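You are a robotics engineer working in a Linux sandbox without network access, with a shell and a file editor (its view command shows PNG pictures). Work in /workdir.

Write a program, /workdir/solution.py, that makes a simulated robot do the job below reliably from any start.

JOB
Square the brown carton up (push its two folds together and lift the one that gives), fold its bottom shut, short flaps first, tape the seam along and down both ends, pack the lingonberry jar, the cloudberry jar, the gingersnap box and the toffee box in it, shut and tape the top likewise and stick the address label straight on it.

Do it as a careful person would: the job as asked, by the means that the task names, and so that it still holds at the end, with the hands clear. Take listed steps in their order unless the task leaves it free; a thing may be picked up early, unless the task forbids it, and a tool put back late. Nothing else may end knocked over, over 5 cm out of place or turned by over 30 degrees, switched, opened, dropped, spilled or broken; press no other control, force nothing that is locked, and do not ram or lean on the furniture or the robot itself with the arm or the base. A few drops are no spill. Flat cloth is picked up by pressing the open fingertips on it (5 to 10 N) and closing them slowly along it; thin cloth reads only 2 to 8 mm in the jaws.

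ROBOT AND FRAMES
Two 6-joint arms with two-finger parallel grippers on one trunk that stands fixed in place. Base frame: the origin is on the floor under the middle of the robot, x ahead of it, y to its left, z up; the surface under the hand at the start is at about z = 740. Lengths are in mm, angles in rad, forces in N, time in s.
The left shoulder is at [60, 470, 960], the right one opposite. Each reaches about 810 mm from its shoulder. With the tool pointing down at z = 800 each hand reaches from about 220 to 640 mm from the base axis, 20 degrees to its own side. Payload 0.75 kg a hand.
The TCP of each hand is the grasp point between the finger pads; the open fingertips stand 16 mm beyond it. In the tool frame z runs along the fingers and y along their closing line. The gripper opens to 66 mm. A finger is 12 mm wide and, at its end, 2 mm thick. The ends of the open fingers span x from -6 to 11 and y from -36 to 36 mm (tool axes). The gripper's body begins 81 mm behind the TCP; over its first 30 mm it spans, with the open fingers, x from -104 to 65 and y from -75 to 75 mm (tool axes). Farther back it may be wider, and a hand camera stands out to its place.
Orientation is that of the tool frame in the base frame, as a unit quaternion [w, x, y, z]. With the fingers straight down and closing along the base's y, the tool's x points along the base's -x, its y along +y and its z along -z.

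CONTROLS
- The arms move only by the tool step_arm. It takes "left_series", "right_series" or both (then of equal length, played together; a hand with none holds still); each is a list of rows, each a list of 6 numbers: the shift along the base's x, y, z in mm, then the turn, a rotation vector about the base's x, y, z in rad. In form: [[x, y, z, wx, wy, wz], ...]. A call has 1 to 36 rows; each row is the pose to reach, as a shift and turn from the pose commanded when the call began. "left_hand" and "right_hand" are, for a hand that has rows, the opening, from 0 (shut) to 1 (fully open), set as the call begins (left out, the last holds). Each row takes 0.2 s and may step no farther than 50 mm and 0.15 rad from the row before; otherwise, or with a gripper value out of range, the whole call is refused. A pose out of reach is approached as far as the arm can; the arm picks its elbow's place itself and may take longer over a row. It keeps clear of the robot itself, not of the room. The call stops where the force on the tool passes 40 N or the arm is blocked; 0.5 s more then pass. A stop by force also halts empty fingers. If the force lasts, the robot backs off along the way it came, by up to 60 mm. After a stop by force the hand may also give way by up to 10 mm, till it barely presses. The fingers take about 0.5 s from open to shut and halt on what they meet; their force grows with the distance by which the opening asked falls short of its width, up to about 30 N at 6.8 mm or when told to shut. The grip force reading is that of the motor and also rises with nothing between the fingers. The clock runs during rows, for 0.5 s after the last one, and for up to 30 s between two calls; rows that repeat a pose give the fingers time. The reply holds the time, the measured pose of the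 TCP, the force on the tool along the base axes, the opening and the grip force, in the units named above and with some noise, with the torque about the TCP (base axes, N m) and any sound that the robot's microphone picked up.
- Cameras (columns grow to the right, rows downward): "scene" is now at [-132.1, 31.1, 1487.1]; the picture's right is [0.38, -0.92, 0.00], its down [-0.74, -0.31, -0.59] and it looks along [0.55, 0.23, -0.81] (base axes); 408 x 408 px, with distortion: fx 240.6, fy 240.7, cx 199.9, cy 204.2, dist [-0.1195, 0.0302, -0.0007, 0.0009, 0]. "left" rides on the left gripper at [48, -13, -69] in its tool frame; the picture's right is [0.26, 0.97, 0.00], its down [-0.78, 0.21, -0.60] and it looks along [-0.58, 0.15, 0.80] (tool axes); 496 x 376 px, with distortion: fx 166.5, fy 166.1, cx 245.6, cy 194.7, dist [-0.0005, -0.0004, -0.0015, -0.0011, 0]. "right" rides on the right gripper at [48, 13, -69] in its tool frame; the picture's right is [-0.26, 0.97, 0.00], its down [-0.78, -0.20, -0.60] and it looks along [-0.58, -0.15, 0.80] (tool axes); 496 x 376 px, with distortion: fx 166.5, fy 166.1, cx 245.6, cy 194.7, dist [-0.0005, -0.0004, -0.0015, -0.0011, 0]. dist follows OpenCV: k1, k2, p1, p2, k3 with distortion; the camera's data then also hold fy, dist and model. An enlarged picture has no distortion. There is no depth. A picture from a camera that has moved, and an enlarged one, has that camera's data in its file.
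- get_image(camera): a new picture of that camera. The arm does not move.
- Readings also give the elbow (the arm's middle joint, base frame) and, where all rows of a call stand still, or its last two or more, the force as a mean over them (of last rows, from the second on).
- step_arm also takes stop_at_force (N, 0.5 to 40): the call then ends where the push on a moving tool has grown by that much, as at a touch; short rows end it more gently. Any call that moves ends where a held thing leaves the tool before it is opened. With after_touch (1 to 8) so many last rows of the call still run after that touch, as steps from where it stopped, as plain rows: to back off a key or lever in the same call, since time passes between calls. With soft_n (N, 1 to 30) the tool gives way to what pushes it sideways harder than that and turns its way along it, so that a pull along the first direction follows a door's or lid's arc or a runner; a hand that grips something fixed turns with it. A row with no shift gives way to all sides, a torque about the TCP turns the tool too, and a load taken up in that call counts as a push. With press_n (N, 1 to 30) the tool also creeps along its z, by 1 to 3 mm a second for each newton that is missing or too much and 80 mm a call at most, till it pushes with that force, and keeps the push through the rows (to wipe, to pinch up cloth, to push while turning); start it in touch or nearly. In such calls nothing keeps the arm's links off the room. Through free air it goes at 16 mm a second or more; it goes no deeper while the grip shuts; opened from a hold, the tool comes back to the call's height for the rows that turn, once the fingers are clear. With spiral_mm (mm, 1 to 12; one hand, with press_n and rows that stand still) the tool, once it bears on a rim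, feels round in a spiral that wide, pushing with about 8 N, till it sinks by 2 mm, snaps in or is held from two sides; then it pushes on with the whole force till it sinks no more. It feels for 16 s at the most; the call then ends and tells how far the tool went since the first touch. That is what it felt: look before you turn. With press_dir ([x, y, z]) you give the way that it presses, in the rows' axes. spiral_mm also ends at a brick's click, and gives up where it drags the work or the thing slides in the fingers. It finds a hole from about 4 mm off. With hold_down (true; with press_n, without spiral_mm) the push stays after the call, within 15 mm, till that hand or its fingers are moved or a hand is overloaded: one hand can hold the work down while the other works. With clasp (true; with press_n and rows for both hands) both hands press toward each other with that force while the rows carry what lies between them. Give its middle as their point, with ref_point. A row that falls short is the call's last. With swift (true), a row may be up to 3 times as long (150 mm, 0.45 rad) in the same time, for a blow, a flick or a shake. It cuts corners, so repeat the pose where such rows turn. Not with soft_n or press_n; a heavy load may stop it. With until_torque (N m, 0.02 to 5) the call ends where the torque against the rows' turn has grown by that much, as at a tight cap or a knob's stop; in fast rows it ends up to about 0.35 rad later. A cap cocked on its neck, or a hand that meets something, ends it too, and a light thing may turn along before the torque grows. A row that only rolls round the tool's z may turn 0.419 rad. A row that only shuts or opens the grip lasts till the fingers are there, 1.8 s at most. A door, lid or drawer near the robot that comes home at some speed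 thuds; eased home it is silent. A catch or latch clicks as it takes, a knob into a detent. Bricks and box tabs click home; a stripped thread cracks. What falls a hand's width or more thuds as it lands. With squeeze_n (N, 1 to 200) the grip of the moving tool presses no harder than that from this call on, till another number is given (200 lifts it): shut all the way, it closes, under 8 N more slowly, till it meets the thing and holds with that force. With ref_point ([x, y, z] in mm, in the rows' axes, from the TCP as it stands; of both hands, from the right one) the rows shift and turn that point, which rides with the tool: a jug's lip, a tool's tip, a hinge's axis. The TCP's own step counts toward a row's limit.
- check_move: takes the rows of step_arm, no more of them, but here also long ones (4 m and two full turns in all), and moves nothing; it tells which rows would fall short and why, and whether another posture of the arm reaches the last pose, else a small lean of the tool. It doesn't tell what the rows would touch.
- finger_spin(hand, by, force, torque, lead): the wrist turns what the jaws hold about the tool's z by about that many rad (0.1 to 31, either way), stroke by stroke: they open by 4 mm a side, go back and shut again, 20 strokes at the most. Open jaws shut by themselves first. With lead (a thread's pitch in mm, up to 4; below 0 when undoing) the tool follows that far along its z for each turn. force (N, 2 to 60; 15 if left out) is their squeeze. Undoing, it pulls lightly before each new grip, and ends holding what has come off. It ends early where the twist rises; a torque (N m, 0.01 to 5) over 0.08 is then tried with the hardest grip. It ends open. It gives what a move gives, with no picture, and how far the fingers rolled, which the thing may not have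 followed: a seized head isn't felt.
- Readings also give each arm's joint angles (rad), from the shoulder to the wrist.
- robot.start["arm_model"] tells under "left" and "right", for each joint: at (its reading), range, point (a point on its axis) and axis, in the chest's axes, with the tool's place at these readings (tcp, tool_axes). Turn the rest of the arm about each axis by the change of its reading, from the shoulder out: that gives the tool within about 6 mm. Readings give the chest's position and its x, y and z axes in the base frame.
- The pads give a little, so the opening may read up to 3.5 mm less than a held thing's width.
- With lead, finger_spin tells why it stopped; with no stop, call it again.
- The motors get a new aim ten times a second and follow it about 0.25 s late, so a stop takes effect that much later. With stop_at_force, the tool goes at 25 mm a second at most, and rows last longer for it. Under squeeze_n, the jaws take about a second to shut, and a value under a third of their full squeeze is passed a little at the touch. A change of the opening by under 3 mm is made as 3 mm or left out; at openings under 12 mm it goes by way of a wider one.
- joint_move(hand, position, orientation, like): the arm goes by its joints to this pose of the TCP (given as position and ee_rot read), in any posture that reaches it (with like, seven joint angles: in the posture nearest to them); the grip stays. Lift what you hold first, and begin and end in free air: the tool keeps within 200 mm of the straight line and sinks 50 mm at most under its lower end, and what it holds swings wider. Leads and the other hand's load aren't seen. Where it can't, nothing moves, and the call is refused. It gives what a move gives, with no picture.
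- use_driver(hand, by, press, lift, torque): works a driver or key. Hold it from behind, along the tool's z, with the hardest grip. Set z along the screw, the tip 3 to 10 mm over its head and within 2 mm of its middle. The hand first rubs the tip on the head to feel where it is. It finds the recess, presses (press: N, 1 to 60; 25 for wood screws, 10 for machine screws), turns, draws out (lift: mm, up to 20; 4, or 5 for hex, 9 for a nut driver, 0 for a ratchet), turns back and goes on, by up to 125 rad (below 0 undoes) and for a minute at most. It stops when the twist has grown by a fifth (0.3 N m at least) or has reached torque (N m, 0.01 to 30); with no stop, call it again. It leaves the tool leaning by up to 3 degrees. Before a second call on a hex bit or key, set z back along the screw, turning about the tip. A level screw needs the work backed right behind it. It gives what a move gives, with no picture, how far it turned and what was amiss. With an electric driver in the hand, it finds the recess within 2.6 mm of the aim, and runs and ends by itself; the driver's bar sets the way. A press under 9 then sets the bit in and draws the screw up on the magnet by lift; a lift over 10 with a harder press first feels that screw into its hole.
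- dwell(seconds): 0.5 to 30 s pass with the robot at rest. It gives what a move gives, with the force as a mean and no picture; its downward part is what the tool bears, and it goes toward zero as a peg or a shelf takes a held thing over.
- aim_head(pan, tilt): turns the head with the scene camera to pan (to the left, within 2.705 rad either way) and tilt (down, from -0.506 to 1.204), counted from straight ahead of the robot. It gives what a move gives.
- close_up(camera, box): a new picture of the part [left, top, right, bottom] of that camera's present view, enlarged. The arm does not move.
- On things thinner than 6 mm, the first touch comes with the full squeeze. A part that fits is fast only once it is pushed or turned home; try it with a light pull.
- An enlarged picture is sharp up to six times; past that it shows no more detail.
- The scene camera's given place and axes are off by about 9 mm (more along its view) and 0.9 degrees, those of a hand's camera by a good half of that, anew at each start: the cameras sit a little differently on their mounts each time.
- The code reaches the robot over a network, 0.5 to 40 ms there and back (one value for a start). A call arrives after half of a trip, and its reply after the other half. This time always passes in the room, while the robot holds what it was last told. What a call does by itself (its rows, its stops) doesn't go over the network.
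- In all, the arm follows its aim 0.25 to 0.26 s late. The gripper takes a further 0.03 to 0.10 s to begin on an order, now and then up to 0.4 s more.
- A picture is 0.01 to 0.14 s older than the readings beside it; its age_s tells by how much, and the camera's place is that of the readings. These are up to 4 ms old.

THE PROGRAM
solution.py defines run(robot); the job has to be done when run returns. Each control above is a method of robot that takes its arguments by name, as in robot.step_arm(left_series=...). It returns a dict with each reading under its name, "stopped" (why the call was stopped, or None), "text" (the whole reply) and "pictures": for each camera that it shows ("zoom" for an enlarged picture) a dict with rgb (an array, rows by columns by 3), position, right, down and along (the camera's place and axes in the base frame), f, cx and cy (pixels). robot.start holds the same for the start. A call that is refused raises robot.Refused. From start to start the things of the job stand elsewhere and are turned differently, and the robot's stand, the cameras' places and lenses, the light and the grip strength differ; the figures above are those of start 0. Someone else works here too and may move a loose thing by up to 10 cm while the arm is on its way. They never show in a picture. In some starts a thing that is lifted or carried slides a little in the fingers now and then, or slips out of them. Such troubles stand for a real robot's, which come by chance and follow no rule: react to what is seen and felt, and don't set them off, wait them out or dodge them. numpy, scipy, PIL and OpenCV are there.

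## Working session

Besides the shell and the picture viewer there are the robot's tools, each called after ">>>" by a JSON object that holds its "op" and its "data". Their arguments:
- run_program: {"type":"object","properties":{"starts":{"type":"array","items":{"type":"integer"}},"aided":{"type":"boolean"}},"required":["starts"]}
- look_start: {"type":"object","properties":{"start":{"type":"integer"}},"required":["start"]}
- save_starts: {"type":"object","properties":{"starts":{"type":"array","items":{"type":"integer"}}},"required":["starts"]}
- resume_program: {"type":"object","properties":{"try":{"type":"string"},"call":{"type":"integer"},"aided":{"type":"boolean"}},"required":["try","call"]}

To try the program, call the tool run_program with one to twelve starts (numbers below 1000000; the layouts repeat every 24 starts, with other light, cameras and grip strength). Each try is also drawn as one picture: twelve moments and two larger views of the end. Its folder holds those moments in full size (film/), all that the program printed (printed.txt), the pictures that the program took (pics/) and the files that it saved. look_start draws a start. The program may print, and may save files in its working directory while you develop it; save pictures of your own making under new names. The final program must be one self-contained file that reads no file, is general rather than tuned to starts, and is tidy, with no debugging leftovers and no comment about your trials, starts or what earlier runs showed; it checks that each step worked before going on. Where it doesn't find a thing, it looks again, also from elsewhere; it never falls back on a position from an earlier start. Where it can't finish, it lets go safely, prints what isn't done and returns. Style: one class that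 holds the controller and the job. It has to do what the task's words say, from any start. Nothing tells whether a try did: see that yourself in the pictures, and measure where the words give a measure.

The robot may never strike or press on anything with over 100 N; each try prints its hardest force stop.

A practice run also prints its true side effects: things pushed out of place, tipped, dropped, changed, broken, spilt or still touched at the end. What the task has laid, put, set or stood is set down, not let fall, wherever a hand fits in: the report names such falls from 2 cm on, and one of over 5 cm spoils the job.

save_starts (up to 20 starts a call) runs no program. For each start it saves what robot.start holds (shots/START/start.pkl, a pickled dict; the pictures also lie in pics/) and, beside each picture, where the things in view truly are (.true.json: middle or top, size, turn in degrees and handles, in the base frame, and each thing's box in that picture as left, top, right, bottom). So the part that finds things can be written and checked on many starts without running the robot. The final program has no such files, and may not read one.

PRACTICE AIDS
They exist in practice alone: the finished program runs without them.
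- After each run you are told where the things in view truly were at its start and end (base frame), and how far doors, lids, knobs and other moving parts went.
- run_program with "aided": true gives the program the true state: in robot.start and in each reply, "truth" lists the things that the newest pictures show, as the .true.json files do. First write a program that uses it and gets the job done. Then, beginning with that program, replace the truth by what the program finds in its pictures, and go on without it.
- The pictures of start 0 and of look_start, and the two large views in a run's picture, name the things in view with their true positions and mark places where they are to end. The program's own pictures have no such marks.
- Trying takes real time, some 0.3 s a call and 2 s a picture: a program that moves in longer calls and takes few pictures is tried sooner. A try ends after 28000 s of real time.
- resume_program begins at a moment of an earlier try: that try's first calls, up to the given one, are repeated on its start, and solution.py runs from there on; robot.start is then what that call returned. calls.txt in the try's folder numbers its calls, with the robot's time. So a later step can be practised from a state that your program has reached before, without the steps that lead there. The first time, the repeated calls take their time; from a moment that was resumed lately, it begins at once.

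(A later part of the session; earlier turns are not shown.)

```bash
cd /workdir/dev; cat c5_job.py
```

```text
class Job:
    # ----------------------------------------------------------------- steps

    def set_carton(self, carton):
        self.carton = carton
        self.world['carton'] = carton_boxes(carton)

    def pick(self, what, ways, grips, touch=(), without=(), **options):
        """The way with the most room for a step: its key, its paths and the postures in which it begins."""
        grips = grips if isinstance(grips, dict) else dict.fromkeys(HANDS, grips)
        room, key, paths, tracks = self.choose(ways, self.obstacles('carton', *without), list(touch), openings=grips, **options)
        print(what, key, round(room))
        if room < -8:
            raise Failed(f'there is no room to {what}')
        return key, paths, {h: t[0] for h, t in tracks.items()}

    def begin(self, starts, opening):
        """Bring hands to where a step begins; a hand that has no part in it waits aside."""
        self.park(*[h for h in HANDS if h not in starts])
        self.travel(starts, dict.fromkeys(starts, opening))

    def work(self, poses, **options):
        """Follow poses that are given in the carton's floor frame."""
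        return self.follow(on_floor(self.carton, poses), **options)

    def spot(self, hand, point):
        """Where a point of the tool is in the carton's floor frame."""
        return relative(self.carton['floor'], within(self.pose(hand), (vec(*point), np.eye(3))))[0]

    def rise(self, hands, by, **options):
        return self.follow({h: [raised(self.aimed(h), by)] for h in hands}, **{'stride': 12, **options})

    def drag(self, goal):
        _, paths, starts = self.pick('drag the carton', self.drag_ways(self.carton, goal), 66)
        self.begin(starts, 66)
        level = self.touch_down({h: relative(self.carton['floor'], path[1]) for h, path in paths.items()}); print('   level', *np.round(list(level.values()), 1))
        self.follow({h: [raised(pose, level[h] - 1.5) for pose in path[2:]] for h, path in paths.items()}, stride=7, press_n=8, press_dir=[0, 0, -1])
        self.rise(paths, 65)
        for hand in paths:
            self.take_in(hand, 1.0)
        self.set_carton(goal)
        self.park(*paths)
        self.see_carton()

    def touch_down(self, poses):
        """Lower the hands to about these poses, till they bear on something; gives how far each then is above its pose."""
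        def pressing(hand):
            return vec(-self.lag(hand)[2] / 3.5, self.reading[hand + '_ft_force'][2] / 9)

        self.work([lifted(poses, 22)])
        self.work([lifted(poses, 7)], stride=4, rest=1)
        free, loose = {h: pressing(h) for h in poses}, list(poses)
        for height in np.arange(5, -18, -2):
            self.work([{h: raised(poses[h], height) for h in loose}], rest=1)
            loose = [h for h in loose if (pressing(h) - free[h]).max() < 1]
            if not loose:
                return {h: self.pose(h)[0][2] - TABLE - poses[h][0][2] for h in poses}
        raise Failed('a hand finds nothing to bear on')

    def lift_fold(self, shove, keys, height):
        """Push the flat carton's folds together, the right one at this height, and lift it."""
        def at(lean, squeeze, sink=2.5):
            return {h: raised(self.at_fold(h, lean, squeeze, shove, *keys[h]), level[h] - sink * (h == 'left')) for h in HANDS}

        def rep(tag):
            p = [self.spot(h, TOE) for h in HANDS]
            self.picture('scene'); T=self.truth
            print('  ', tag, p[0][::2], p[1][::2], '%.1f' % self.reach_across(), 'F', *[round((self.carton['floor'][1].T @ self.reading[h + '_ft_force'])[0]) for h in HANDS], T['left wall']['now'], 'fold z %.0f' % (8.4 + (T['back wall']['centre'][2] - 750.5) * 1.42))
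        level = dict.fromkeys(HANDS, 0.0)
        down = {h: raised(pose, -(pose[0] + pose[1] @ HEEL)[2]) for h, pose in at(2, -12).items()}
        level = self.touch_down(down); print('   level', *np.round(list(level.values()), 1))
        lean = math.degrees((height - 2) / 140)
        self.work([at(lean, -12)], stride=1)
        pressed, flat = 0.0, None
        for squeeze in range(5, 56, 3):
            self.work([at(lean + 0.24 * max(0.0, pressed - 5), squeeze)], stride=4, rest=1)
            pressed = self.reach_across() - 340 + squeeze
            if pressed > 8:
                flat = flat or self.reach_across()
                if self.reach_across() < flat - 3:
                    break
                if pressed > 40 or max(np.linalg.norm(self.reading[h + '_ft_force']) for h in HANDS) > 31:
                    self.call('dwell', seconds=3); rep('dwell')
                    break
        self.work([at(22, 0.7 * squeeze), at(35, 0.35 * squeeze)], stride=6); rep('up'); self.record('up', self.carton['frame'][0])
        if self.mock() or self.truth['left wall']['now'] > 15:
            self.work([at(48, 4), at(60, 2, 0)], stride=6)
            return True
        self.work([at(22, 0.6 * squeeze), at(lean + 1, 6)], stride=6)
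        self.work([at(lean, -12)], stride=5)
        self.rise(HANDS, 60)
        return False

    def make_room(self):
        """Drag the flat carton to where it can be squared up; gives how far to shove it then."""
        room, found = self.squaring_place(self.carton)
        if found is None:
            raise Failed('there is no room to square the carton up')
        place, shove = found
        print('squaring place', round(room), place['floor'][0], yaw_of(place['floor']), shove)
        for attempt in range(3):
            here, found = self.squaring_room(self.carton, [self.carton])
            print('  here', round(here), found and found[1])
            if here > min(room - 3 - 3 * attempt, 3):
                return found[1] if found else shove
            self.drag(place)
        return shove

    def square_up(self):
        for height in (6.5, 7.5, 5.5, 6.5, 8.5):
            shove = self.make_room() if self.carton['lean'] < 12 else 0
            keys, paths, starts = self.pick('square the carton up', self.square_ways(self.carton, shove), 0)
            self.begin(starts, 0)
            if self.carton['lean'] >= 12:
                self.touch_down({'left': raised(relative(self.carton['floor'], paths['left'][1]), -1)})
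                self.follow({'right': paths['right'][1:2]})
                self.bend_over(shove, keys, self.carton['lean'])
            elif self.lift_fold(shove, keys, height):
                self.bend_over(shove, keys, 60)
            self.park(*HANDS)
            self.see_carton()
            if self.carton['lean'] > 74:
                return
        raise Failed('the carton does not stay square')

    def bend_over(self, shove, keys, lean):
        """Take the carton well past square, so that it is about square when it has sprung back."""
        def at(*leans):
            return [{h: self.at_fold(h, a, 2 * (a < 85), shove, *keys[h]) for h in HANDS} for a in leans]

        self.work(at(*[a for a in (20, 35, 48, 60, 70, 80, 88, 95, 102, 110, 120) if a > min(lean, 119)]), stride=6)
        for lean in (130, 138, 146):
            went = self.work(at(lean), stride=6)
            if not went or max(np.linalg.norm(self.reading[h + '_ft_force']) for h in HANDS) > 31:
                break
        self.probe('over'); print('   over', lean, *[np.round(self.reading[h + '_ft_force']) for h in HANDS])
        self.work(at(lean - 12, 110, 100, 89), stride=8)
        self.work([{h: (p + vec(SIDE[h] * 14, 0, 6), r) for h, (p, r) in at(88)[0].items()}])
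        self.set_carton(squared(self.carton, shove))

    def carry(self, goal):
        _, paths, starts = self.pick('carry the carton', self.pinch_ways(self.carton, goal), 30)
        (hand, path), = paths.items()
        self.begin(starts, 30)
        self.settle(hand)
        self.follow({hand: path[1:2]}, stride=8)
        self.grip({hand: 0})
        self.follow({hand: path[2:-2]}, stride=15)
        self.follow({hand: path[-2:-1]}, stride=4)
        self.grip({hand: 30})
        self.follow({hand: path[-1:]}, stride=12)
        self.set_carton(goal)
        self.park(hand)
        self.see_carton()

    def stand_up(self, top):
        room, goal = self.working_place(top)
        print('working place', round(room), goal['floor'][0], yaw_of(goal['floor']))
        by = self.pushed_place(self.carton, top)[1]
        if by:
            _, paths, starts = self.pick('push the carton', self.push_ways(self.carton, by), 66); print('  by', by)
            self.begin(starts, 66)
            self.follow({'right': paths['right'][1:]}, stride=10)
            self.park('right')
            self.see_carton()
        if min(self.foot_room(self.carton, carried(self.carton, goal['frame'], 12)[1:]),
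               self.room_for(self.pinch_ways(self.carton, goal), 30, 0)) < 6:
            self.carry(self.standing_place(self.carton, top)[1])
        self.carry(goal)

    def fold_short_flaps(self):
        top = self.carton['top']
        keys, _, starts = self.pick('fold the short flaps', self.short_flap_ways(self.carton), 66)

        def at(*angles):
            return [{h: self.at_short_flap(h, top, a, *keys[h]) for h in HANDS} for a in angles]

        self.begin(starts, 66)
        self.work(at(-25))
        self.work(at(*range(-15, 121, 15)), stride=10)
        self.work(at(135, 145, 155, 163) if top == BOTTOM_UP else at(135, 144), stride=4)
        self.call('dwell', seconds=4)
        self.work(at(125, 105, 80, 50), stride=12)
        self.rise(HANDS, 50)
        self.carton['upper'][[1, 3]] = 90
        self.see_carton()

    def fold_long_flaps(self):
        empty = self.carton['top'] == BOTTOM_UP
        (first, side, *key), paths, starts = self.pick('fold a long flap', self.first_flap_ways(self.carton), 40, carton_boxes(self.carton, *SIDES))
        second = OTHER[first]
        self.travel(starts, {first: 0, second: 30 if empty else 66})
        self.follow({h: p[1:2] for h, p in paths.items()}, stride=10)
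        if empty:
            self.grip({second: 0})
        self.probe('held')
        self.follow({first: paths[first][2:]}, stride=8)
        self.bear(first, 6)
        if empty:
            self.grip({second: 30})
        self.follow({second: paths[second][:1]}, stride=12)
        self.carton['upper'][1 + side] = 90
        self.set_carton(self.carton)
        self.world['arm'] = self.arm_boxes(first, self.aim[first])
        _, path, starts = self.pick('fold the other long flap', self.long_flap_ways(self.carton, second, -side), 0)
        del self.world['arm']
        paths.update(path)
        self.travel(starts, {second: 0})
        self.follow({second: paths[second][1:]}, stride=8)
        self.push[first] = 0.0
        self.follow({h: [p[-1], p[-2], p[-4], raised(p[-5], 10), raised(p[-5], 50)] for h, p in paths.items()}, stride=12)
        self.carton['upper'][[0, 2]] = 50
        self.set_carton(self.carton)
        self.park(*HANDS)
        self.see_carton()

    def splay(self):
        top = self.carton['top']
        keys, _, starts = self.pick('bend the long flaps out', self.splay_ways(self.carton), 0)

        def at(*angles):
            return [{h: self.at_long_flap(h, top, a, 55, *keys[h], True) for h in HANDS} for a in angles]

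        self.begin(starts, 0)
        self.work(at(20, *range(0, -111, -22)), stride=8)
        self.call('dwell', seconds=4)
        self.work(at(-85, -60, -35), stride=10)
        self.rise(HANDS, 60)
        self.set_carton({**self.carton, 'upper': SPLAYED.copy()})
        self.park(*HANDS)
        self.see_carton()

    def take_gun(self):
        self.see_gun()
        self.gun_home = getattr(self, 'gun_home', self.things['gun'])
        _, paths, starts = self.pick('take the tape gun', self.gun_ways(self.things['gun']), 45, without=('gun',), bends={'right': 1}, enough=5)
        path = paths['right']
        self.begin(starts, 45)
        self.follow({'right': [raised(path[1], 35)]})
        self.settle('right')
        self.follow({'right': path[1:2]}, stride=10)
        self.grip({'right': 0}, 5)
        del self.world['gun']
        self.follow({'right': path[2:-1]}, stride=10, swing=0.06)
        self.grasp, self.held['right'] = GUN_GRASP, placed(GUN_GRASP, GUN)
        self.opening['right'] = 22
        self.follow({'right': path[-1:]}, stride=12)

    def put_gun_back(self):
        self.see_grasp()
        grasp, held = self.grasp, self.held['right']
        self.grasp, self.held['right'] = None, []
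        ways = ((key, {'right': paths['right'][::-1]}) for key, paths in self.gun_ways(self.gun_home, grasp))
        _, paths, starts = self.pick('put the tape gun back', ways, 45, bends={'right': 1}, enough=5)
        self.grasp, self.held['right'] = grasp, held
        path = paths['right']
        self.travel(starts, pace=0.6)
        self.see_grasp()
        self.follow({'right': path[1:2]}, stride=10)
        self.grasp, self.held['right'] = None, []
        self.follow({'right': path[2:-1]}, stride=8, swing=0.06)
        self.grip({'right': 45}, 4)
        self.follow({'right': path[-1:]}, stride=12)
        self.set_thing('gun', self.gun_home)
        self.park('right')
        self.see_gun()

    def roller(self):
        """The roller's middle in the carton's floor frame, as the arm's readings have it."""
        return relative(self.carton['floor'], within(within(self.pose('right'), self.grasp), (ROLLER, np.eye(3))))[0]

    def guide(self, *stations, **options):
        """Take the roller through stations (way, lean, off), and note how far it strays from the seam."""
        self.work([{'right': self.at_seam(self.grasp, self.carton['top'], *s, y=self.steer)} for s in stations], **options)
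        self.steer = np.clip(self.steer - 0.8 * self.roller()[1], -16, 16)

    def stick(self, way, lean):
        """Press the roller on till the tape is heard to take; gives the depth of the push."""
        self.guide((way, lean, 8), stride=10, rest=1)
        middle, normal = outline(self.carton['top'], way)
        for off in np.arange(-3, -46, -3):
            self.guide((way, lean, off), stride=3, rest=1)
            push = (self.roller() - middle) @ normal - off
            if 'rip' in self.heard() or push > 20:
                print('   stick', off, round(push, 1), self.heard())
                return off
        raise Failed('the tape does not take')

    def roll_on(self, off, *stations):
        """Roll the tape on through stations (way, lean), pressing deeper wherever it isn't heard to run."""
        for station in stations:
            self.guide((*station, off), stride=6)
            for _ in range(3):
                if 'rip' in self.heard():
                    break
                off -= 4; print('   deeper', station, off)
                self.guide((*station, off), stride=3, rest=1)
        return off

    def hold_down(self, hold, clear):
        top = self.carton['top']
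        above = within(self.carton['floor'], self.on_top(top, clear + 20, *hold))
        self.travel({'left': self.posture('left', above)}, {'left': 66})
        self.work([{'left': self.on_top(top, z, *hold)} for z in (clear, -5)], stride=9)
        self.bear('left', 13)

    def let_go(self):
        self.bear('left', 0.0)
        self.rise(['left'], 40, stride=9)
        self.set_carton({**self.carton, 'upper': np.full(4, 90.0)})
        self.park('left')

    def tape(self):
        shut = {**self.carton, 'upper': np.full(4, 90.0)}
        (lean, hold), _, starts = self.pick('tape the right end', self.first_end_ways(shut, self.grasp), {'left': 66, 'right': 22},
                                            carton_boxes(shut), bends=TAPING)
        self.travel({'right': starts['right']}, pace=0.6)
        self.hold_down(hold, 45)
        self.see_carton()
        self.see_grasp()
        self.steer = 0.0
        off = self.stick(FIRST, lean) - 5; self.gun_rep('stuck')
        self.roll_on(off, (126, lean)); self.gun_rep('wall')
        self.guide((124, lean, 12), (110, 0.7 * lean, 16), (92, -10, 16), stride=8)
        off = self.roll_on(self.stick(92, -10) - 9, (68, -5), (44, 0), (20, 0)); self.gun_rep('top')
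        self.let_go()
        self.roll_on(off, (-3, 5), (-26, 10), (-49, 10), (-72, 10), (-95, 10)); self.gun_rep('end')
        self.see_carton()
        room, lean, hold = self.last_end_way(self.carton, self.grasp, self.obstacles('carton'))
        print('last end', room, lean, hold)
        self.steer = 0.0
        self.guide((-95, 15, 11), (-111, 35, 12), (-125, lean, 12), (-134, lean, 12), stride=7)
        self.hold_down(hold, 10); self.dump('held%d' % self.carton['top'])
        off = self.stick(-134, lean) - 5; self.gun_rep('stuck')
        self.roll_on(off, (LAST, lean)); self.gun_rep('down')
        self.guide((LAST, lean, 16), stride=5)
        self.let_go()
        self.rise(['right'], 150, stride=10)

    def fold_flaps(self):
        self.fold_short_flaps()
        self.fold_long_flaps()

    def tape_end(self):
        self.take_gun()
        self.tape(); self.dump('taped%d' % self.carton['top'])
        self.put_gun_back()
        self.see_carton()

    def roll_over(self):
        room, goal = self.lying_place(self.carton)
        keys, paths, starts = self.pick('turn the carton over', self.roll_over_ways(self.carton, goal), 32)
        self.begin(starts, 32)
        self.follow({h: p[1:2] for h, p in paths.items()})
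        self.settle(*HANDS)
        self.follow({h: p[2:3] for h, p in paths.items()}, stride=4)
        self.follow({h: p[2:3] for h, p in paths.items()}, rest=4, clasp=True, press_n=8)
        clasped = self.reach_across()
        for k in range(3, len(paths['left']) - 2):
            went = self.follow({h: p[k:k + 1] for h, p in paths.items()}, stride=8, swing=0.06, clasp=True, press_n=8)
            if not went or self.reach_across() < clasped - 5:
                print('   clasp lost', k)
                break
        across = unit(self.pose('right')[0] - self.pose('left')[0])
        self.follow({h: [(self.aimed(h)[0] + SIDE[h] * 34 * across, self.aimed(h)[1])] for h in HANDS}, stride=6)
        for hand in HANDS:
            self.resync(hand)
        self.rise(HANDS, 50)
        self.set_carton(goal)
        self.park(*HANDS)
        self.see_carton()

    def reach_across(self):
        return np.linalg.norm(self.spot('left', TOE) - self.spot('right', TOE))

    def take_item(self, hand, name, dips):
        """Gives the dip at which the hand holds it."""
        room, dip, paths, tracks = self.item_room(hand, name, self.things[name], dips)
        print('take', name, hand, dip, round(room))
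        above, on = paths[hand]
        self.begin({hand: tracks[hand][0]}, min(66, SIZES[name][1] + 16))
        self.follow({hand: [raised(on, 35)]})
        self.settle(hand)
        self.follow({hand: [on]}, stride=8)
        self.grip({hand: 0}, 6, squeeze_n=200 if 'jar' in name else 9)
        self.opening[hand] = SIZES[name][1]
        del self.world[name]
        self.follow({hand: [above]}, stride=10); print('   w', self.width(hand))
        self.held[hand] = placed(relative(self.item_grasp(name, dip), (np.zeros(3), np.eye(3))), [block(-SIZES[name] / 2, SIZES[name] / 2)])
        return dip

    def set_item(self, hand, name, frame, path, start):
        self.travel({hand: start}, pace=0.8)
        self.follow({hand: path[1:-1] + [raised(path[-1], 12)]}, stride=12)
        self.settle(hand)
        self.follow({hand: path[-1:]}, stride=4)
        self.grip({hand: SIZES[name][1] + 10}, 4, squeeze_n=200)
        self.held[hand] = []
        self.follow({hand: path[-2::-1]}, stride=10)
        self.things[name] = frame[0], rz(yaw_of(frame))
        self.world[name] = item_boxes(name, self.things[name])

    def pack(self):
        for name in ITEMS:
            self.see_items()
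            room, (dip, frame), paths, tracks = self.packing_way(name)
            print('pack', name, dip, round(room))
            if self.item_room('right', name, self.things[name], [dip])[0] < 5:
                room, place, dips = self.passing_place(name, dip)
                print('pass', round(room), place[0], yaw_of(place), dips)
                dips = [self.item_room('left', name, place, dips)[1]]
                self.take_item('left', name, dips)
                _, _, way, track = self.item_room('left', name, place, dips)
                self.set_item('left', name, place, way['left'], track['left'][0])
                self.park('left')
                self.see_items()
            self.take_item('right', name, [dip])
            self.set_item('right', name, frame, paths['right'], tracks['right'][0])
            self.park('right')
            self.see_carton(); self.see_items(name)

    def label(self):
        self.see_label()
        key, paths, starts = self.pick('take the label', self.peel_ways(self.things['label']), 20, touch=self.world['label'] + self.world['carton'], without=('label',))
        path = paths['left']
        self.begin(starts, 20)
        self.follow({'left': path[1:2]})
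        self.settle('left')
        self.follow({'left': path[2:3]}, stride=6)
        self.grip({'left': 0}, 5); self.lab('pinched')
        self.follow({'left': path[3:]}, stride=6)
        y, free = -26, LABEL[1] - LABEL_PINCH
        self.travel({'left': self.posture('left', within(self.carton['floor'], self.over_top(key, y, 95, 0, 20)))}, pace=0.6)
        self.settle('left'); self.lab('over')
        self.dump('over')
        for angles in ((38, 32), (26, 20), (14, 8, 2)):
            self.work([{'left': self.over_top(key, y, free * sin(a), np.interp(a, (5, 30), (33 - key[1], 0)), free * (1 - cos(a)) - 2)} for a in angles], stride=5)
        skew, dip = self.pick('wipe the label', self.wipe_ways(y), 44, carton_boxes(self.carton))[0]

        def on(x, z=0.0):
            return {'right': raised(self.on_label(x, y, skew, dip), z)}

        self.travel({'right': self.posture('right', within(self.carton['floor'], on(30, 40)['right']))}, {'right': 44})
        self.work([on(30, 2), on(30, -7)], stride=6)
        self.grip({'left': 13})
        self.work([{'left': self.over_top(key, y, *s)} for s in ((3, 33 - key[1], -28), (12, 33 - key[1], -60), (50, 33 - key[1], -70))], stride=5)
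        self.lab('out')
        self.work([on(30, 12)])
        self.park('left')
        for x in range(48, -49, -16):
            self.work([on(x, 10), on(x, -2)], stride=6)
            self.bear('right', 6)
            self.push['right'] = 0.0
            self.work([on(x, 10)], stride=6)
        self.work([on(-48, 22), on(50, 22)], grips={'right': 6})
        self.work([on(50, -4), on(-52, -4), on(-52, 30)], stride=6)
        self.park(*HANDS); self.lab('end'); self.snap(self.carton['frame'][0] + 54 * UP, 300, 'end')
```

```bash
cd /workdir/dev; cat c1_motion.py; cat dev.py; cat mock.py
```

```text
class Motion:
    SAG = vec(0, -3.9, -1.8, -12, -3, 0) / 1000           # rad for each N m of the arm's weight
    RUB = vec(2.4, 9.0, 8.3, 2.8, 4.1, 3.1) / 1000        # rad that a joint trails its command
    GIVE = vec(4, 4, 6, 37, 37, 60) / 1000                # rad for each N m of a load
    RUB_LOADED = vec(0, 1.5, 0, 0, 0, 0) / 1000           # and more for each N m

    def init_motion(self, robot):
        self.robot = robot
        self.reading = robot.start
        self.joint_error = {h: np.zeros(6) for h in HANDS}
        self.mount_error = {c: np.zeros(6) for c in HANDS + ('scene',)}
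        self.aim, self.sent, self.slack, self.trim = {}, {}, {}, {}
        self.grasp = None
        self.push = dict.fromkeys(HANDS, 0.0)
        self.opening = {h: 66.0 for h in HANDS}
        self.held = {h: [] for h in HANDS}
        self.world, self.things, self.wood = {}, {}, {}
        for hand in HANDS:
            self.restart(hand)
            self.resync(hand)

    # ------------------------------------------------------------------ arms

    def call(self, name, **arguments):
        reply = getattr(self.robot, name)(**arguments)
        if 'left_position' in reply:
            self.reading = reply
        return reply

    def heard(self):
        return ' '.join(line for line in self.reading['text'].splitlines() if line.startswith('heard'))

    def read_joints(self, hand):
        return np.delete(np.array(self.reading[hand + '_joint angles'], float), 2)

    def joints(self, hand):
        return self.read_joints(hand) + self.joint_error[hand]

    def pose(self, hand):
        return forward(hand, self.joints(hand))

    def aimed(self, hand):
        return forward(hand, self.aim[hand])

    def width(self, hand):
        return self.reading[hand + '_gripper_width']

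    def restart(self, hand):
        """Take the arm's present pose as the commanded one."""
        self.aim[hand] = self.joints(hand)
        self.sent[hand] = self.read_joints(hand)
        self.slack[hand] = np.zeros(6)
        self.trim[hand] = np.zeros(6)

    def resync(self, hand):
        """In free air: reckon the commanded pose anew from the reading."""
        self.aim[hand] = self.joints(hand)
        self.trim[hand] = np.zeros(6)
        self.sent[hand] = self.order(hand, self.aim[hand])

    def order(self, hand, q):
        """The joint command that brings the soft, rubbing joints to the true angles q."""
        self.slack[hand] = np.clip(self.slack[hand] + (q - self.aim[hand]) / 0.002, -1, 1)
        self.trim[hand] = self.trim[hand] * np.exp(-np.abs(q - self.aim[hand]) / 0.08)
        self.aim[hand] = q
        weight = arm_weight(hand, q)
        order = q - self.joint_error[hand] + self.SAG * weight + self.trim[hand]
        if hand == 'right' and self.grasp is not None:
            order = order + self.GIVE * joint_torques(*joint_axes(hand, q), within(forward(hand, q), self.grasp)[0], 3.0 * UP)
        if self.push[hand]:
            torques = joint_torques(*joint_axes(hand, q), within(forward(hand, q), (TIP * UP, np.eye(3)))[0], -self.push[hand] * UP)
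            order = order + self.GIVE * torques
        return order + self.slack[hand] * (self.RUB + self.RUB_LOADED * np.abs(weight))

    def send(self, orders, grips=None, **options):
        """Play lists of joint commands; says whether the arms went through without a stop."""
        hands = list(orders)
        self.opening.update(grips or {})
        last = {h: self.sent[h] for h in hands}
        rows = []
        for step in zip(*orders.values()):
            step = dict(zip(hands, step))
            parts = max(self.row_count(h, last[h], step[h]) for h in hands)
            rows += [{h: last[h] + (step[h] - last[h]) * (k + 1) / parts for h in hands} for k in range(parts)]
            last = step
        while rows:
            series = {h: [] for h in hands}
            begin = {h: forward(h, self.sent[h]) for h in hands}
            count = 0
            for row in rows[:36]:
                poses = {h: forward(h, row[h]) for h in hands}
                turns = {h: turn_of(poses[h][1] @ begin[h][1].T) for h in hands}
                if max(np.linalg.norm(t) for t in turns.values()) > 2.8:
                    break
                for h in hands:
                    series[h].append([float(v) for v in (*(poses[h][0] - begin[h][0]), *turns[h])])
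                count += 1
            arguments = {h + '_series': series[h] for h in hands}
            arguments.update({h + '_hand': float(np.clip(w / 66.0, 0, 1)) for h, w in (grips or {}).items()})
            if self.call('step_arm', **arguments, **options)['stopped']:
                for h in hands:
                    self.restart(h)
                return False
            self.sent.update(rows[count - 1])
            rows = rows[count:]
            if any(f'{h} hand out of reach' in self.reading['text'] and np.abs(self.sent[h] - self.read_joints(h)).max() > 0.1 for h in hands):
                for h in hands:
                    self.resync(h)
                return False
        return True

    @staticmethod
    def row_count(hand, q0, q1):
        p, r = forward(hand, np.linspace(q0, q1, 7))
        turns = turn_of(r[1:] @ np.swapaxes(r[:-1], 1, 2))
        return max(1, math.ceil(6 * max(np.linalg.norm(np.diff(p, axis=0), axis=1).max() / 46,
                                        np.linalg.norm(turns, axis=1).max() / 0.138)))

    def play(self, tracks, grips=None, rest=0, **options):
        """Play lists of true joint angles, one list a hand; the shorter list waits at its end."""
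        length = max(len(t) for t in tracks.values()) + rest
        return self.send({h: [self.order(h, t[min(i, len(t) - 1)]) for i in range(length)] for h, t in tracks.items()}, grips, **options)

    def leap(self, hand, q):
        """Go by the joints, which is the only sure way through the straight wrist."""
        order = self.order(hand, q)
        position, axes = forward(hand, order)
        try:
            stopped = self.call('joint_move', hand=hand, position=position.tolist(), like=np.insert(order, 2, 0).tolist(),
                                orientation=np.roll(Rotation.from_matrix(axes).as_quat(), 1).tolist())['stopped']
        except self.robot.Refused:
            stopped = True
        self.sent[hand] = order
        if stopped or np.abs(self.joints(hand) - q).max() > 0.15:
            self.resync(hand)
            return False
        return True

    def trace(self, paths, stride=20.0, swing=0.09):
        """Joint tracks along straight lines through poses (position, axes), the hands in step."""
        tracks = {}
        for hand, poses in subdivide({h: [self.aimed(h), *p] for h, p in paths.items()}, stride, swing).items():
            track, room = inverse(hand, *poses, np.sign(self.aim[hand][4]))
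            if room[1:].min() < min(-11, room[0] - 1) or np.abs(np.diff(track, axis=0)).max() > 1.2:
                raise Failed(f'the {hand} hand cannot reach {np.round(paths[hand][-1][0])}')
            tracks[hand] = list(track[1:])
        return tracks

    def follow(self, paths, stride=20.0, swing=0.09, grips=None, **options):
        return self.play(self.trace(paths, stride, swing), grips, **options)

    def move(self, hand, position, axes=None, grip=None, **options):
        axes = self.aimed(hand)[1] if axes is None else axes
        return self.follow({hand: [(position, axes)]}, grips=None if grip is None else {hand: grip}, **options)

    def shift(self, hand, by, **options):
        return self.move(hand, self.aimed(hand)[0] + by, **options)

    def grip(self, grips, rows=3, **options):
        return self.send({h: [self.sent[h]] * rows for h in grips}, grips, **options)

    def bear(self, hand, force):
        """Let the fingertips press down with about this force from now on."""
        self.push[hand] = force
        self.send({hand: list(np.linspace(self.sent[hand], self.order(hand, self.aim[hand]), 6)[1:])})

    def lag(self, hand):
        """How far the TCP is behind its aim."""
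        return self.aimed(hand)[0] - self.pose(hand)[0]

    def take_in(self, hand, part):
        """In free air: put a part of the lag down to the commanded pose, which is known only by reckoning."""
        position, axes = forward(hand, self.sent[hand])
        twist = turn_of(self.pose(hand)[1] @ self.aimed(hand)[1].T)
        axes = turn(part * twist * (np.linalg.norm(twist) > 0.025)) @ axes
        self.sent[hand] = inverse(hand, position - part * self.lag(hand), axes, np.sign(self.sent[hand][4]))[0]

    def settle(self, *hands, within=1.5):
        """In free air: take out what is left between aim and reading."""
        for _ in range(2):
            orders = {}
            for h in hands:
                miss = self.aim[h] - self.joints(h)
                if np.linalg.norm(self.lag(h)) > within or np.abs(miss).max() > 0.015 * within:
                    moving = np.abs(miss) > 0.002
                    self.trim[h] = self.trim[h] + np.where(moving, 0.8 * miss, 0)
                    self.slack[h] = np.where(moving, np.sign(miss), self.slack[h])
                    orders[h] = list(np.linspace(self.sent[h], self.order(h, self.aim[h]), 5)[1:])
            if orders:
                self.send(orders)

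    # --------------------------------------------------------------- cameras

    def corrected(self, camera, picture, q=None, joint_error=None, mount=None):
        """A picture with its camera's true place."""
        mount = self.mount_error[camera] if mount is None else mount
        if camera == 'scene':
            axes = np.column_stack([picture['right'], picture['down'], picture['along']])
            return displaced(picture, picture['position'] + axes @ mount[:3], axes @ turn(mount[3:]) @ axes.T)
        q = self.read_joints(camera) if q is None else q
        joint_error = self.joint_error[camera] if joint_error is None else joint_error
        (p0, r0), (p1, r1) = forward(camera, q), forward(camera, q + joint_error)
        return displaced(picture, p1 + r1 @ (r0.T @ (picture['position'] - p0) + mount[:3]), r1 @ turn(mount[3:]) @ r0.T)

    def picture(self, camera):
        return self.call('get_image', camera=camera)['pictures'][camera]

    def enlarged(self, camera, box):
        return self.call('close_up', camera=camera, box=[int(round(v)) for v in box])['pictures']['zoom']

import pickle, time, json, os
np.set_printoptions(precision=1, suppress=True, linewidth=170)
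TRACE=[]
class Dev:
    n=0
    push=dict.fromkeys(HANDS,0.0)
    def call(self,name,**k):
        self.n+=1
        r=super().call(name,**k)
        if not hasattr(self,'truth'): self.truth={}
        self.take_truth(r)
        if 'left_position' in r: TRACE.append(dict(n=self.n,name=name,t=r['time_s'],stop=r['stopped'],heard=self.heard(),floor=getattr(self,'carton',{}).get('floor'),**{h:dict(q=self.joints(h),aim=self.aim[h].copy(),read=self.read_joints(h),slack=self.slack[h].copy(),trim=self.trim[h].copy(),err=self.joint_error[h].copy(),moved=h+'_series' in k,F=np.array(r[h+'_ft_force']),T=np.array(r[h+'_wrist_torque']),w=r[h+'_gripper_width']) for h in HANDS}))
        if r.get('stopped'): print('STOP',self.n,r['stopped'][:90])
        for l in r['text'].split('\n'):
            if not l.startswith(('time_s','left_','right_','chest','head pan','left joints','right joints','picture','truth','taken','stops so far','stopped in')) and 'heard: rip' not in l and 'times; it has' not in l and l.strip() and name!='check_move' and not self.mock(): print('  >>',self.n,l[:200])
        return r
    def take_truth(self,r):
        if r.get('truth'):
            self.fresh=set()
            for t in r['truth']:
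                if getattr(self,'gauge',None):
                    a,d=self.gauge; t=dict(t); f=lambda p:[round(float(v),1) for v in rz(a)@vec(*p)+d]
                    if 'centre' in t: t['centre']=f(t['centre'])
                    if 'yaw' in t: t['yaw']=round(t['yaw']+a,1)
                    if t.get('handles'): t['handles']=[f(h) for h in t['handles']]
                k=t['name'].replace('brown carton ','').replace('brown ',''); self.truth[k]=t; self.fresh.add(k)
    def free_way(self,hand,goal,*a):
        t=time.time(); w=super().free_way(hand,goal,*a)
        if getattr(self,'verbose',0) or time.time()-t>3: print('   way',hand,'%.1fs'%(time.time()-t),*[np.degrees(q).round().astype(int) for q in [self.aim[hand]]+w])
        return w
    def show(self,*hs,tag=''):
        for h in hs:
            p,R=self.pose(h)
            print(self.n,tag,h[0],'p',p,'lag',self.lag(h),'rot',np.degrees(turn_of(self.aimed(h)[1]@R.T)),'F',np.round(self.reading[h+'_ft_force']),'w',self.width(h),self.reading[h+'_gripper_force'])
    def cs(self,tag=''):
        ab=lambda k:''.join(w[:2] if i==0 else w[0].upper() for i,w in enumerate(k.split()))
        c=self.truth.get('carton') if 'carton' in self.fresh else None
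        print(self.n,tag,'%.0fs'%self.reading['time_s'],c and (c['centre'],c['yaw'],c['tilt']),' '.join('%s=%d'%(ab(k),t['now']) for k,t in sorted(self.truth.items()) if 'now' in t and k in self.fresh))
    def dump(self,name):
        pickle.dump({k:v for k,v in self.__dict__.items() if k not in('robot','reading','heard','ties','log')},open(name+'.pkl','wb')); print('saved',name,'at call',self.n)
    def snap(self,P,span=450,name=None):
        """scene close-up around a point"""
        if getattr(self,'head',None)!=tuple(self.reading['head pan, tilt']) or not hasattr(self,'ov'):
            self.ov=self.picture('scene'); self.head=tuple(self.reading['head pan, tilt'])
        v=self.corrected('scene',self.ov); u=project(v,P)[0]; r=span/2*v['f']/np.linalg.norm(P-v['position'])
        u=np.clip(u,r+1,407-r)
        z=self.corrected('scene',self.enlarged('scene',(u[0]-r,u[1]-r,u[0]+r,u[1]+r)))
        if name: cv2.imwrite('s%03d_%s.png'%(self.n,name),z['rgb'][...,::-1])
        return z

tcp=lambda tip,R:(tip-16*R[:,2],R)
def gun(roller,travel,theta,dip=0,pinch=vec(-38,-18,-7)):
    t=rz(travel)[:,0]; c,s=math.cos(math.radians(theta)),math.sin(math.radians(theta))
    x=-c*UP-s*t; y=-c*t+s*UP; G=np.column_stack([x,y,np.cross(x,y)])
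    return roller+G@(pinch-vec(141.5,-50.5,0)), G@ry(-dip)@DOWN
def gun_truth(b):
    g=b.truth['blue tape gun']
    if not g['handles']: return vec(0,0,0),np.eye(3)
    C=vec(*g['centre']); d=unit(vec(*g['handles'][0])-C); y=b.pose('right')[1][:,1]
    z=unit(np.cross(-d,y)); G=np.column_stack([-d,np.cross(z,-d),z])@rz(-math.degrees(math.atan2(18,94)))
    return C+G@vec(141.5,-50.5,0),G
def gun_show(b,tag=''):
    r,G=gun_truth(b); p,R=b.pose('right')
    print('    roller',r,'in hand',R.T@(r-p),'twist',np.degrees(turn_of(R.T@G@DOWN)),'qlag',(b.aim['right']-b.joints('right'))*1000,[ (k,v) for k,v in b.truth.items() if 'tape' in k and 'gun' not in k])
def at(point,R,local): return point-R@np.asarray(local,float),R
def cframe(b):
    c=b.truth['carton']; O=vec(*c['centre'][:2],TABLE); Rc=rz(c['yaw']); return (lambda x,y,z:O+Rc@vec(x,y,z)),c['yaw']
def cpose(b):
    """carton axes (x along the long walls, y toward the top flaps, z from front wall to back wall) and the front wall's centre"""
    T=b.truth; c=vec(*T['carton']['centre']); g=lambda k:vec(*T[k]['centre'])
    return c
def flaps(b,tag=''):
    b.picture('scene'); b.cs(tag)
def sframe(b):
    """standing carton: W(x along, y across, z) about its middle"""
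    c=b.truth['carton']; yaw=c['yaw']; t=b.truth['right wall']['now'] if 'right wall' in b.fresh else b.truth['left wall']['now']
    up=1 if c['centre'][2]>830 else -1
    O=vec(*c['centre'][:2],TABLE)+rz(yaw)@vec(70*math.cos(math.radians(t)),up*71.75,0)
    return (lambda x,y,z:O+rz(yaw)@vec(x,y,z)),yaw
def gun_grasp(b):
    b.picture('scene')
    if type(b.robot).__name__=='Mock': return getattr(b,'grasp',None) or (vec(-159,-31,111),ry(38.3)@DOWN)
    r,G=gun_truth(b); p,R=b.pose('right'); b.grasp=(R.T@(r-p),R.T@G); return b.grasp
def gun2(grasp,roller,travel,theta):
    t=rz(travel)[:,0]; c,s=math.cos(math.radians(theta)),math.sin(math.radians(theta))
    x=-c*UP-s*t; y=-c*t+s*UP; R=np.column_stack([x,y,np.cross(x,y)])@grasp[1].T
    return roller-R@grasp[0],R
def gun_rel(b,W,yaw,tag=''):
    r,G=gun_truth(b); p,R=b.pose('right'); Y=rz(yaw); T=b.truth; g=Y.T@G
    print(b.n,tag,'roller',Y.T@(r-W(0,0,0)),'phi %.0f side %.0f skew %.0f'%(math.degrees(math.atan2(g[0,0],-g[2,0])),math.degrees(math.asin(g[2,2])),math.degrees(math.asin(g[0,2]))),'inhand',R.T@(r-p),'lag',b.lag('right'),'F',np.round(Y.T@b.reading['right_ft_force']),'w',b.width('right'),'| cart',T['carton']['centre'],T['carton']['yaw'],T['carton']['tilt'],[T[k+' bottom flap']['now'] for k in('front','back')],[(k,v) for k,v in T.items() if 'tape' in k and 'gun' not in k])

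LEAF={0:(175,116,318,117),1:(241,96,385,83),2:(185,92,325,71),3:(218,71,362,50),4:(215,94,357,80),5:(216,85,357,86),6:(218,64,358,80),7:(234,104,378,84),8:(233,55,372,90),9:(215,87,357,89),10:(210,107,348,81),11:(184,105,322,122),12:(172,100,307,128),13:(255,103,395,77),14:(176,52,318,75),15:(217,113,355,96),16:(253,88,394,98),17:(215,107,355,103),18:(162,81,302,63),19:(166,85,306,104),20:(230,78,370,80),21:(250,52,395,53),22:(235,82,376,101),23:(172,65,312,78)}
class Truth:
    """perception stand-ins"""
    def note(s,name,score,frame):
        k={'label':'address label','gun':'blue tape gun','board':'preserve board'}.get(name,name); t=s.truth.get(k)
        if 'jar' in k and t: t=min([s.truth[j] for j in ITEMS[2:]],key=lambda t:np.linalg.norm(frame[0]-t['centre']))
        if s.joint_error['left'].any() and score<0.55 and name!='board': print('  ',name[:8],'%.2f'%score,*([(frame[0]-t['centre'])[:2],'' if 'jar' in k else round(wrap(yaw_of(frame)-t['yaw'],180),1)] if t else [frame[0][:2]]),end='\n' if name==ITEMS[3] else ';')
    def set_gauge(s):
        P=[(s.things[n][0][:2],vec(*s.truth[k]['centre'][:2])) for n,k in (('carton','carton'),('label','address label'),('gun','blue tape gun'),('toffee box',)*2,('gingersnap box',)*2) if n in s.things and k in s.truth]
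        A,Bq=map(np.array,zip(*P)); f=lambda x:(Bq@rz(x[0])[:2,:2].T+x[1:]-A).ravel()
        x=least_squares(f,np.zeros(3),loss='cauchy').x; s.gauge=(x[0],vec(*x[1:],0)); print('gauge',x,f(x)); s.picture('scene')
    def mock(s): return type(s.robot).__name__=='Mock'
    def true_world(s,i):
        T=s.truth; fr=lambda t:(vec(*t['centre']),rz(t['yaw']))
        s.set_thing('board',fr(T['preserve board'])); s.things['label']=fr(T['address label'])
        s.things.update({k:fr(T[k]) for k in ITEMS})
        for k in ITEMS: s.world[k]=item_boxes(k,s.things[k])
        if 'address label' in T: s.world['label']=placed(fr(T['address label']),[block((-60,-35,-75),(60,85,0)),block((-38,-57,-2),(38,0,0))])
        s.things['gun']=fr(T['blue tape gun']); s.world['gun']=placed(s.things['gun'],GUN)
        u=LEAF[i]; p,q=vec(900-3*u[1],700-3*u[0],TABLE),vec(900-3*u[3],700-3*u[2],TABLE)
        s.world['leaflet']=placed(((p+q)/2,rz(bearing(q-p))@rx(-15)),[block((-215,0,0),(215,20,280))])
    def true_carton(s):
        T=s.truth; c=T['carton']; yaw=c['yaw']; x,y,z=c['centre']
        t=[T[k]['now'] for k in('right wall','left wall') if k in s.fresh] or [T.get('left wall',{'now':88})['now']]; t=t[0]
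        now=lambda k,e:T.get('%s %s flap'%(k,e),{'now':0})['now']
        if c['tilt']<45: return lying_carton(x,y,yaw,t)
        if c['tilt']>135:
            o=vec(x,y,0)+rz(yaw)@vec(70*cos(t),0,0); k=lying_carton(*(o-rz(yaw)@vec(70*cos(t),0,0))[:2],yaw,t,True); k['upper']=vec(*[now(a,'top') for a in('back','right','front','left')]); return k
        up=1 if z>830 else -1; o=vec(x,y,0)+rz(yaw)@vec(70*cos(t),up*71.75,0)
        if up>0: return standing_carton(o[0],o[1],yaw,BOTTOM_UP,[now(a,'bottom') for a in('front','right','back','left')],t)
        return standing_carton(o[0],o[1],yaw,UPRIGHT,[now(a,'top') for a in('back','right','front','left')],180-t)
    def record(s,tag,P,span=430,**more):
        z=s.snap(P,span,tag); s.picture('scene') if 0 else 0
        if not s.mock(): pickle.dump(dict(tag=tag,view=z,**more,things=dict(s.things),held=dict(s.held),wood=s.wood,truth={k:dict(v) for k,v in s.truth.items()},fresh=set(s.fresh),prior=getattr(s,'carton',None),q={h:s.joints(h) for h in HANDS},open={h:s.width(h) for h in HANDS},grasp=s.grasp,world=dict(s.world)),open('d%03d_%s.pkl'%(s.n,tag),'wb'))
    def probe(s,tag):
        s.picture('scene'); s.record(tag,s.carton['frame'][0]); s.cs(tag); print('    lag',s.lag('left'),s.lag('right'))
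    def see_items(s,name=None):
        s.picture('scene')
        if s.mock(): return
        fr=set(s.fresh); s.record('items',s.things[name or ITEMS[0]][0],300); s.fresh=fr
        for k in ITEMS:
            if k in s.fresh: t=s.truth[k]; s.things[k]=vec(*t['centre']),rz(t['yaw']); s.world[k]=item_boxes(k,s.things[k])
        if name: print('   in carton',name,name in s.fresh,relative(s.carton['floor'],s.things[name])[0],round(yaw_of(relative(s.carton['floor'],s.things[name]))),s.truth[name]['tilt'])
    def see_carton(s):
        s.picture('scene')
        if s.mock(): s.set_carton(getattr(s,'carton',None) or s.true_carton()); return
        fr=set(s.fresh); c=s.true_carton(); s.record('carton',c['frame'][0]); s.fresh=fr; s.set_carton(c); print(s.n,'%.0fs carton'%s.reading['time_s'],c['floor'][0][:2],round(bearing(c['floor'][1][:,0])),'tilt',s.truth['carton']['tilt'],'lean',c['lean'],c['upper'])
    def see_label(s):
        s.picture('scene'); t=s.truth['address label']; s.things['label']=vec(*t['centre']),rz(t['yaw'])
    def lab(s,tag):
        s.picture('scene'); t=s.truth['address label']; p=s.pose('left'); s.snap(vec(*t['centre']),240,tag)
        print(s.n,tag,'label' in ' '.join(s.fresh),'in hand',relative(p,(vec(*t['centre']),np.eye(3)))[0],'on carton',relative(s.carton['floor'],(vec(*t['centre']),np.eye(3)))[0],'yaw',round(t['yaw']-yaw_of(s.carton['floor'])),t['tilt'],'lag',s.lag('left'),'w',s.width('left'))
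    def see_gun(s):
        s.picture('scene'); g=s.truth['blue tape gun']; s.record('gun',vec(*g['centre'])); s.things['gun']=vec(*g['centre']),rz(g['yaw']); s.world['gun']=placed(s.things['gun'],GUN); print(s.n,'gun',g['centre'],g['yaw'],g['tilt'])
    def true_grasp(s):
        s.picture('scene')
        if s.mock(): return GUN_GRASP
        g=s.truth['blue tape gun']; C=vec(*g['centre']); d=unit(vec(*g['handles'][0])-C); p,R=s.pose('right'); y=R@GUN_GRASP[1][:,1]
        z=unit(np.cross(-d,y)); G=np.column_stack([-d,np.cross(z,-d),z])@rz(-math.degrees(math.atan2(18,94)))
        return relative((p,R),(C,G))
    def see_grasp(s):
        g=s.true_grasp()
        if not s.mock():
            v=s.corrected('right',s.picture('right')); s.record('grasp',within(s.pose('right'),g)[0],400,hand=v,true=g); s.picture('scene')
        s.grasp=g; s.held['right']=placed(s.grasp,GUN); s.show_grasp(s.grasp)
    def show_grasp(s,g,tag=''):
        print(s.n,tag,'grasp: roller',g[0]+g[1]@ROLLER,'turn',np.degrees(turn_of(g[1]@GUN_GRASP[1].T)),'q',np.degrees(s.joints('right')).round(),'w',s.width('right'))
    def gun_rep(s,tag):
        g=s.true_grasp(); fl=s.carton['floor']; loc=lambda pose,g:relative(fl,within(within(pose,g),(ROLLER,np.eye(3))))
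        t,r,a=loc(s.pose('right'),g),loc(s.pose('right'),s.grasp),loc(s.aimed('right'),s.grasp); c=s.carton if s.mock() else s.true_carton()
        print(s.n,tag,'aim',a[0],'read',r[0],'true',t[0],'phi %.0f side %.0f'%(math.degrees(math.atan2(t[1][0,0],-t[1][2,0])),math.degrees(math.asin(t[1][2,2]))),'| cart',relative(fl,c['floor'])[0][:2],round(bearing(c['floor'][1][:,0])),s.truth['carton']['tilt'],c['upper'][[0,2]])
        s.log=getattr(s,'log',[])+[dict(tag=tag,aim=s.aim['right'].copy(),sent=s.sent['right'].copy(),read=s.read_joints('right'),err=s.joint_error['right'],slack=s.slack['right'].copy(),g=g,grasp=s.grasp,floor=fl,top=s.carton['top'],F=s.reading['right_ft_force'],T=s.reading['right_wrist_torque'])]
LAYC= {0: [434.0, 280.0], 1: [506.0, 215.0], 2: [508.0, 156.0], 3: [518.0, 107.0], 4: [507.0, 249.0], 5: [534.0, 130.0], 6: [517.0, 141.0], 7: [467.0, 62.0], 8: [518.0, 76.0], 9: [484.0, 130.0], 10: [458.0, 92.0], 11: [427.0, 140.0], 12: [446.0, 340.0], 13: [504.0, 106.0], 14: [529.0, 271.0], 15: [519.0, 170.0], 16: [474.0, 16.0], 17: [446.0, 111.0], 18: [515.0, 246.0], 19: [467.0, 262.0], 20: [537.0, 179.0], 21: [592.0, 36.0], 22: [520.0, 124.0], 23: [497.0, 199.0]}
def layout_of(b): return min(LAYC,key=lambda i:np.hypot(*(vec(*LAYC[i])-b.truth['address label']['centre'][:2])))
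def quiet(f):
    def run(robot):
        import contextlib,traceback,sys
        if type(robot).__name__=='Mock': return f(robot)
        out=sys.stdout
        with open('log.txt','w',buffering=1) as o, contextlib.redirect_stdout(o):
            try: f(robot); print('END')
            except Exception as e:
                tb=traceback.extract_tb(e.__traceback__); print('EXC',repr(e),[(t.name,t.lineno) for t in tb][-5:])
        pickle.dump(TRACE,open('trace.pkl','wb'))
        print(''.join(open('log.txt').readlines()[-1:]))
    return run
#!/usr/bin/env python3
"""kinematic dry run of ../solution.py: mock.py START [state.pkl]"""
import sys,pickle,json,runpy,os,io,contextlib,traceback
import numpy as np
from c0_geom import *
class Refused(Exception): pass
class Mock:
    Refused=Refused
    def __init__(s,i,st):
        s.start=pickle.load(open(f'/workdir/shots/{i}/start.pkl','rb')); th={}
        for c in('scene','left','right'):
            for t in json.load(open(f'/workdir/shots/{i}/pics/000_{c}.true.json'))['things']: th[t['name']]=t
        if i==8: th['blue tape gun']={'name':'blue tape gun','centre':[427,-540,769],'yaw':-9,'tilt':0,'foot_top_z':[0,0],'handles':[]}
        if st and st.get('truth'): th.update({t['name']:t for t in st['truth'].values()})
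        s.start['truth']=list(th.values()); s.r=dict(s.start); s.pics=s.start['pictures']; s.t=0
        s.q={h:np.delete(np.array(s.r[h+'_joint angles']),2) for h in HANDS}
        if st and 'sent' in st:
            s.q=dict(st['sent']); s.start=s.rep()
    def rep(s):
        r=dict(s.r); r['time_s']=s.t; r['text']='heard: rip'
        for h in HANDS: r[h+'_joint angles']=list(np.insert(s.q[h],2,0)); r[h+'_position']=list(forward(h,s.q[h])[0])
        for h in HANDS: r[h+'_ft_force']=[0,0,min(20,5*max(0,766-forward(h,s.q[h])[0][2]))]
        return r
    def step_arm(s,**k):
        n=0
        for h in HANDS:
            if h+'_hand' in k: s.r[h+'_gripper_width']=66*k[h+'_hand']
            if h+'_series' not in k: continue
            p,R=forward(h,s.q[h]); n=len(k[h+'_series']); last=np.zeros(3),np.eye(3)
            for row in k[h+'_series']:
                T=turn(row[3:]); assert np.linalg.norm(row[:3]-last[0])<=50 and np.linalg.norm(turn_of(T@last[1].T))<=.15,'row too long'
                last=np.array(row[:3]),T
                q=min([inverse(h,p+row[:3],T@R,bd)[0] for bd in(1,-1)],key=lambda q:np.abs(q-s.q[h]).sum())
                if (q<JOINT_RANGE[:,0]).any() or (q>JOINT_RANGE[:,1]).any() or np.linalg.norm(forward(h,q)[0]-p-row[:3])>1: q=None
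                if q is None: print('MOCK unreachable',h,p+row[:3],file=sys.stderr)
                else: s.q[h]=q
        s.t+=.2*n+.5
        return s.rep()
    def joint_move(s,hand,position,orientation,like): s.q[hand]=np.delete(np.array(like),2); s.t+=2; return s.rep()
    def get_image(s,camera): return {**s.rep(),'pictures':s.pics}
    def close_up(s,camera,box): return {'text':'','stopped':None,'pictures':{'zoom':s.pics[camera]}}
    def aim_head(s,pan,tilt): return s.rep()
    def dwell(s,seconds): s.t+=seconds; return s.rep()
os.makedirs('/tmp/mock',exist_ok=True); 
g=runpy.run_path('/workdir/solution.py'); os.chdir('/tmp/mock')
m=Mock(int(sys.argv[1]),pickle.load(open(g['STATE'],'rb')) if g.get('STATE') else None)
o=io.StringIO()
for k in('SAG','RUB','RUB_LOADED','GIVE'): setattr(g['B'],k,np.zeros(6))
try:
    with contextlib.redirect_stdout(o): g['run'](m)
    print(o.getvalue()[-6500:] if len(sys.argv)>2 else '','mock ok, %.0f s'%m.t)
except Exception: print(o.getvalue()[-600:]); traceback.print_exc(limit=-5)
```

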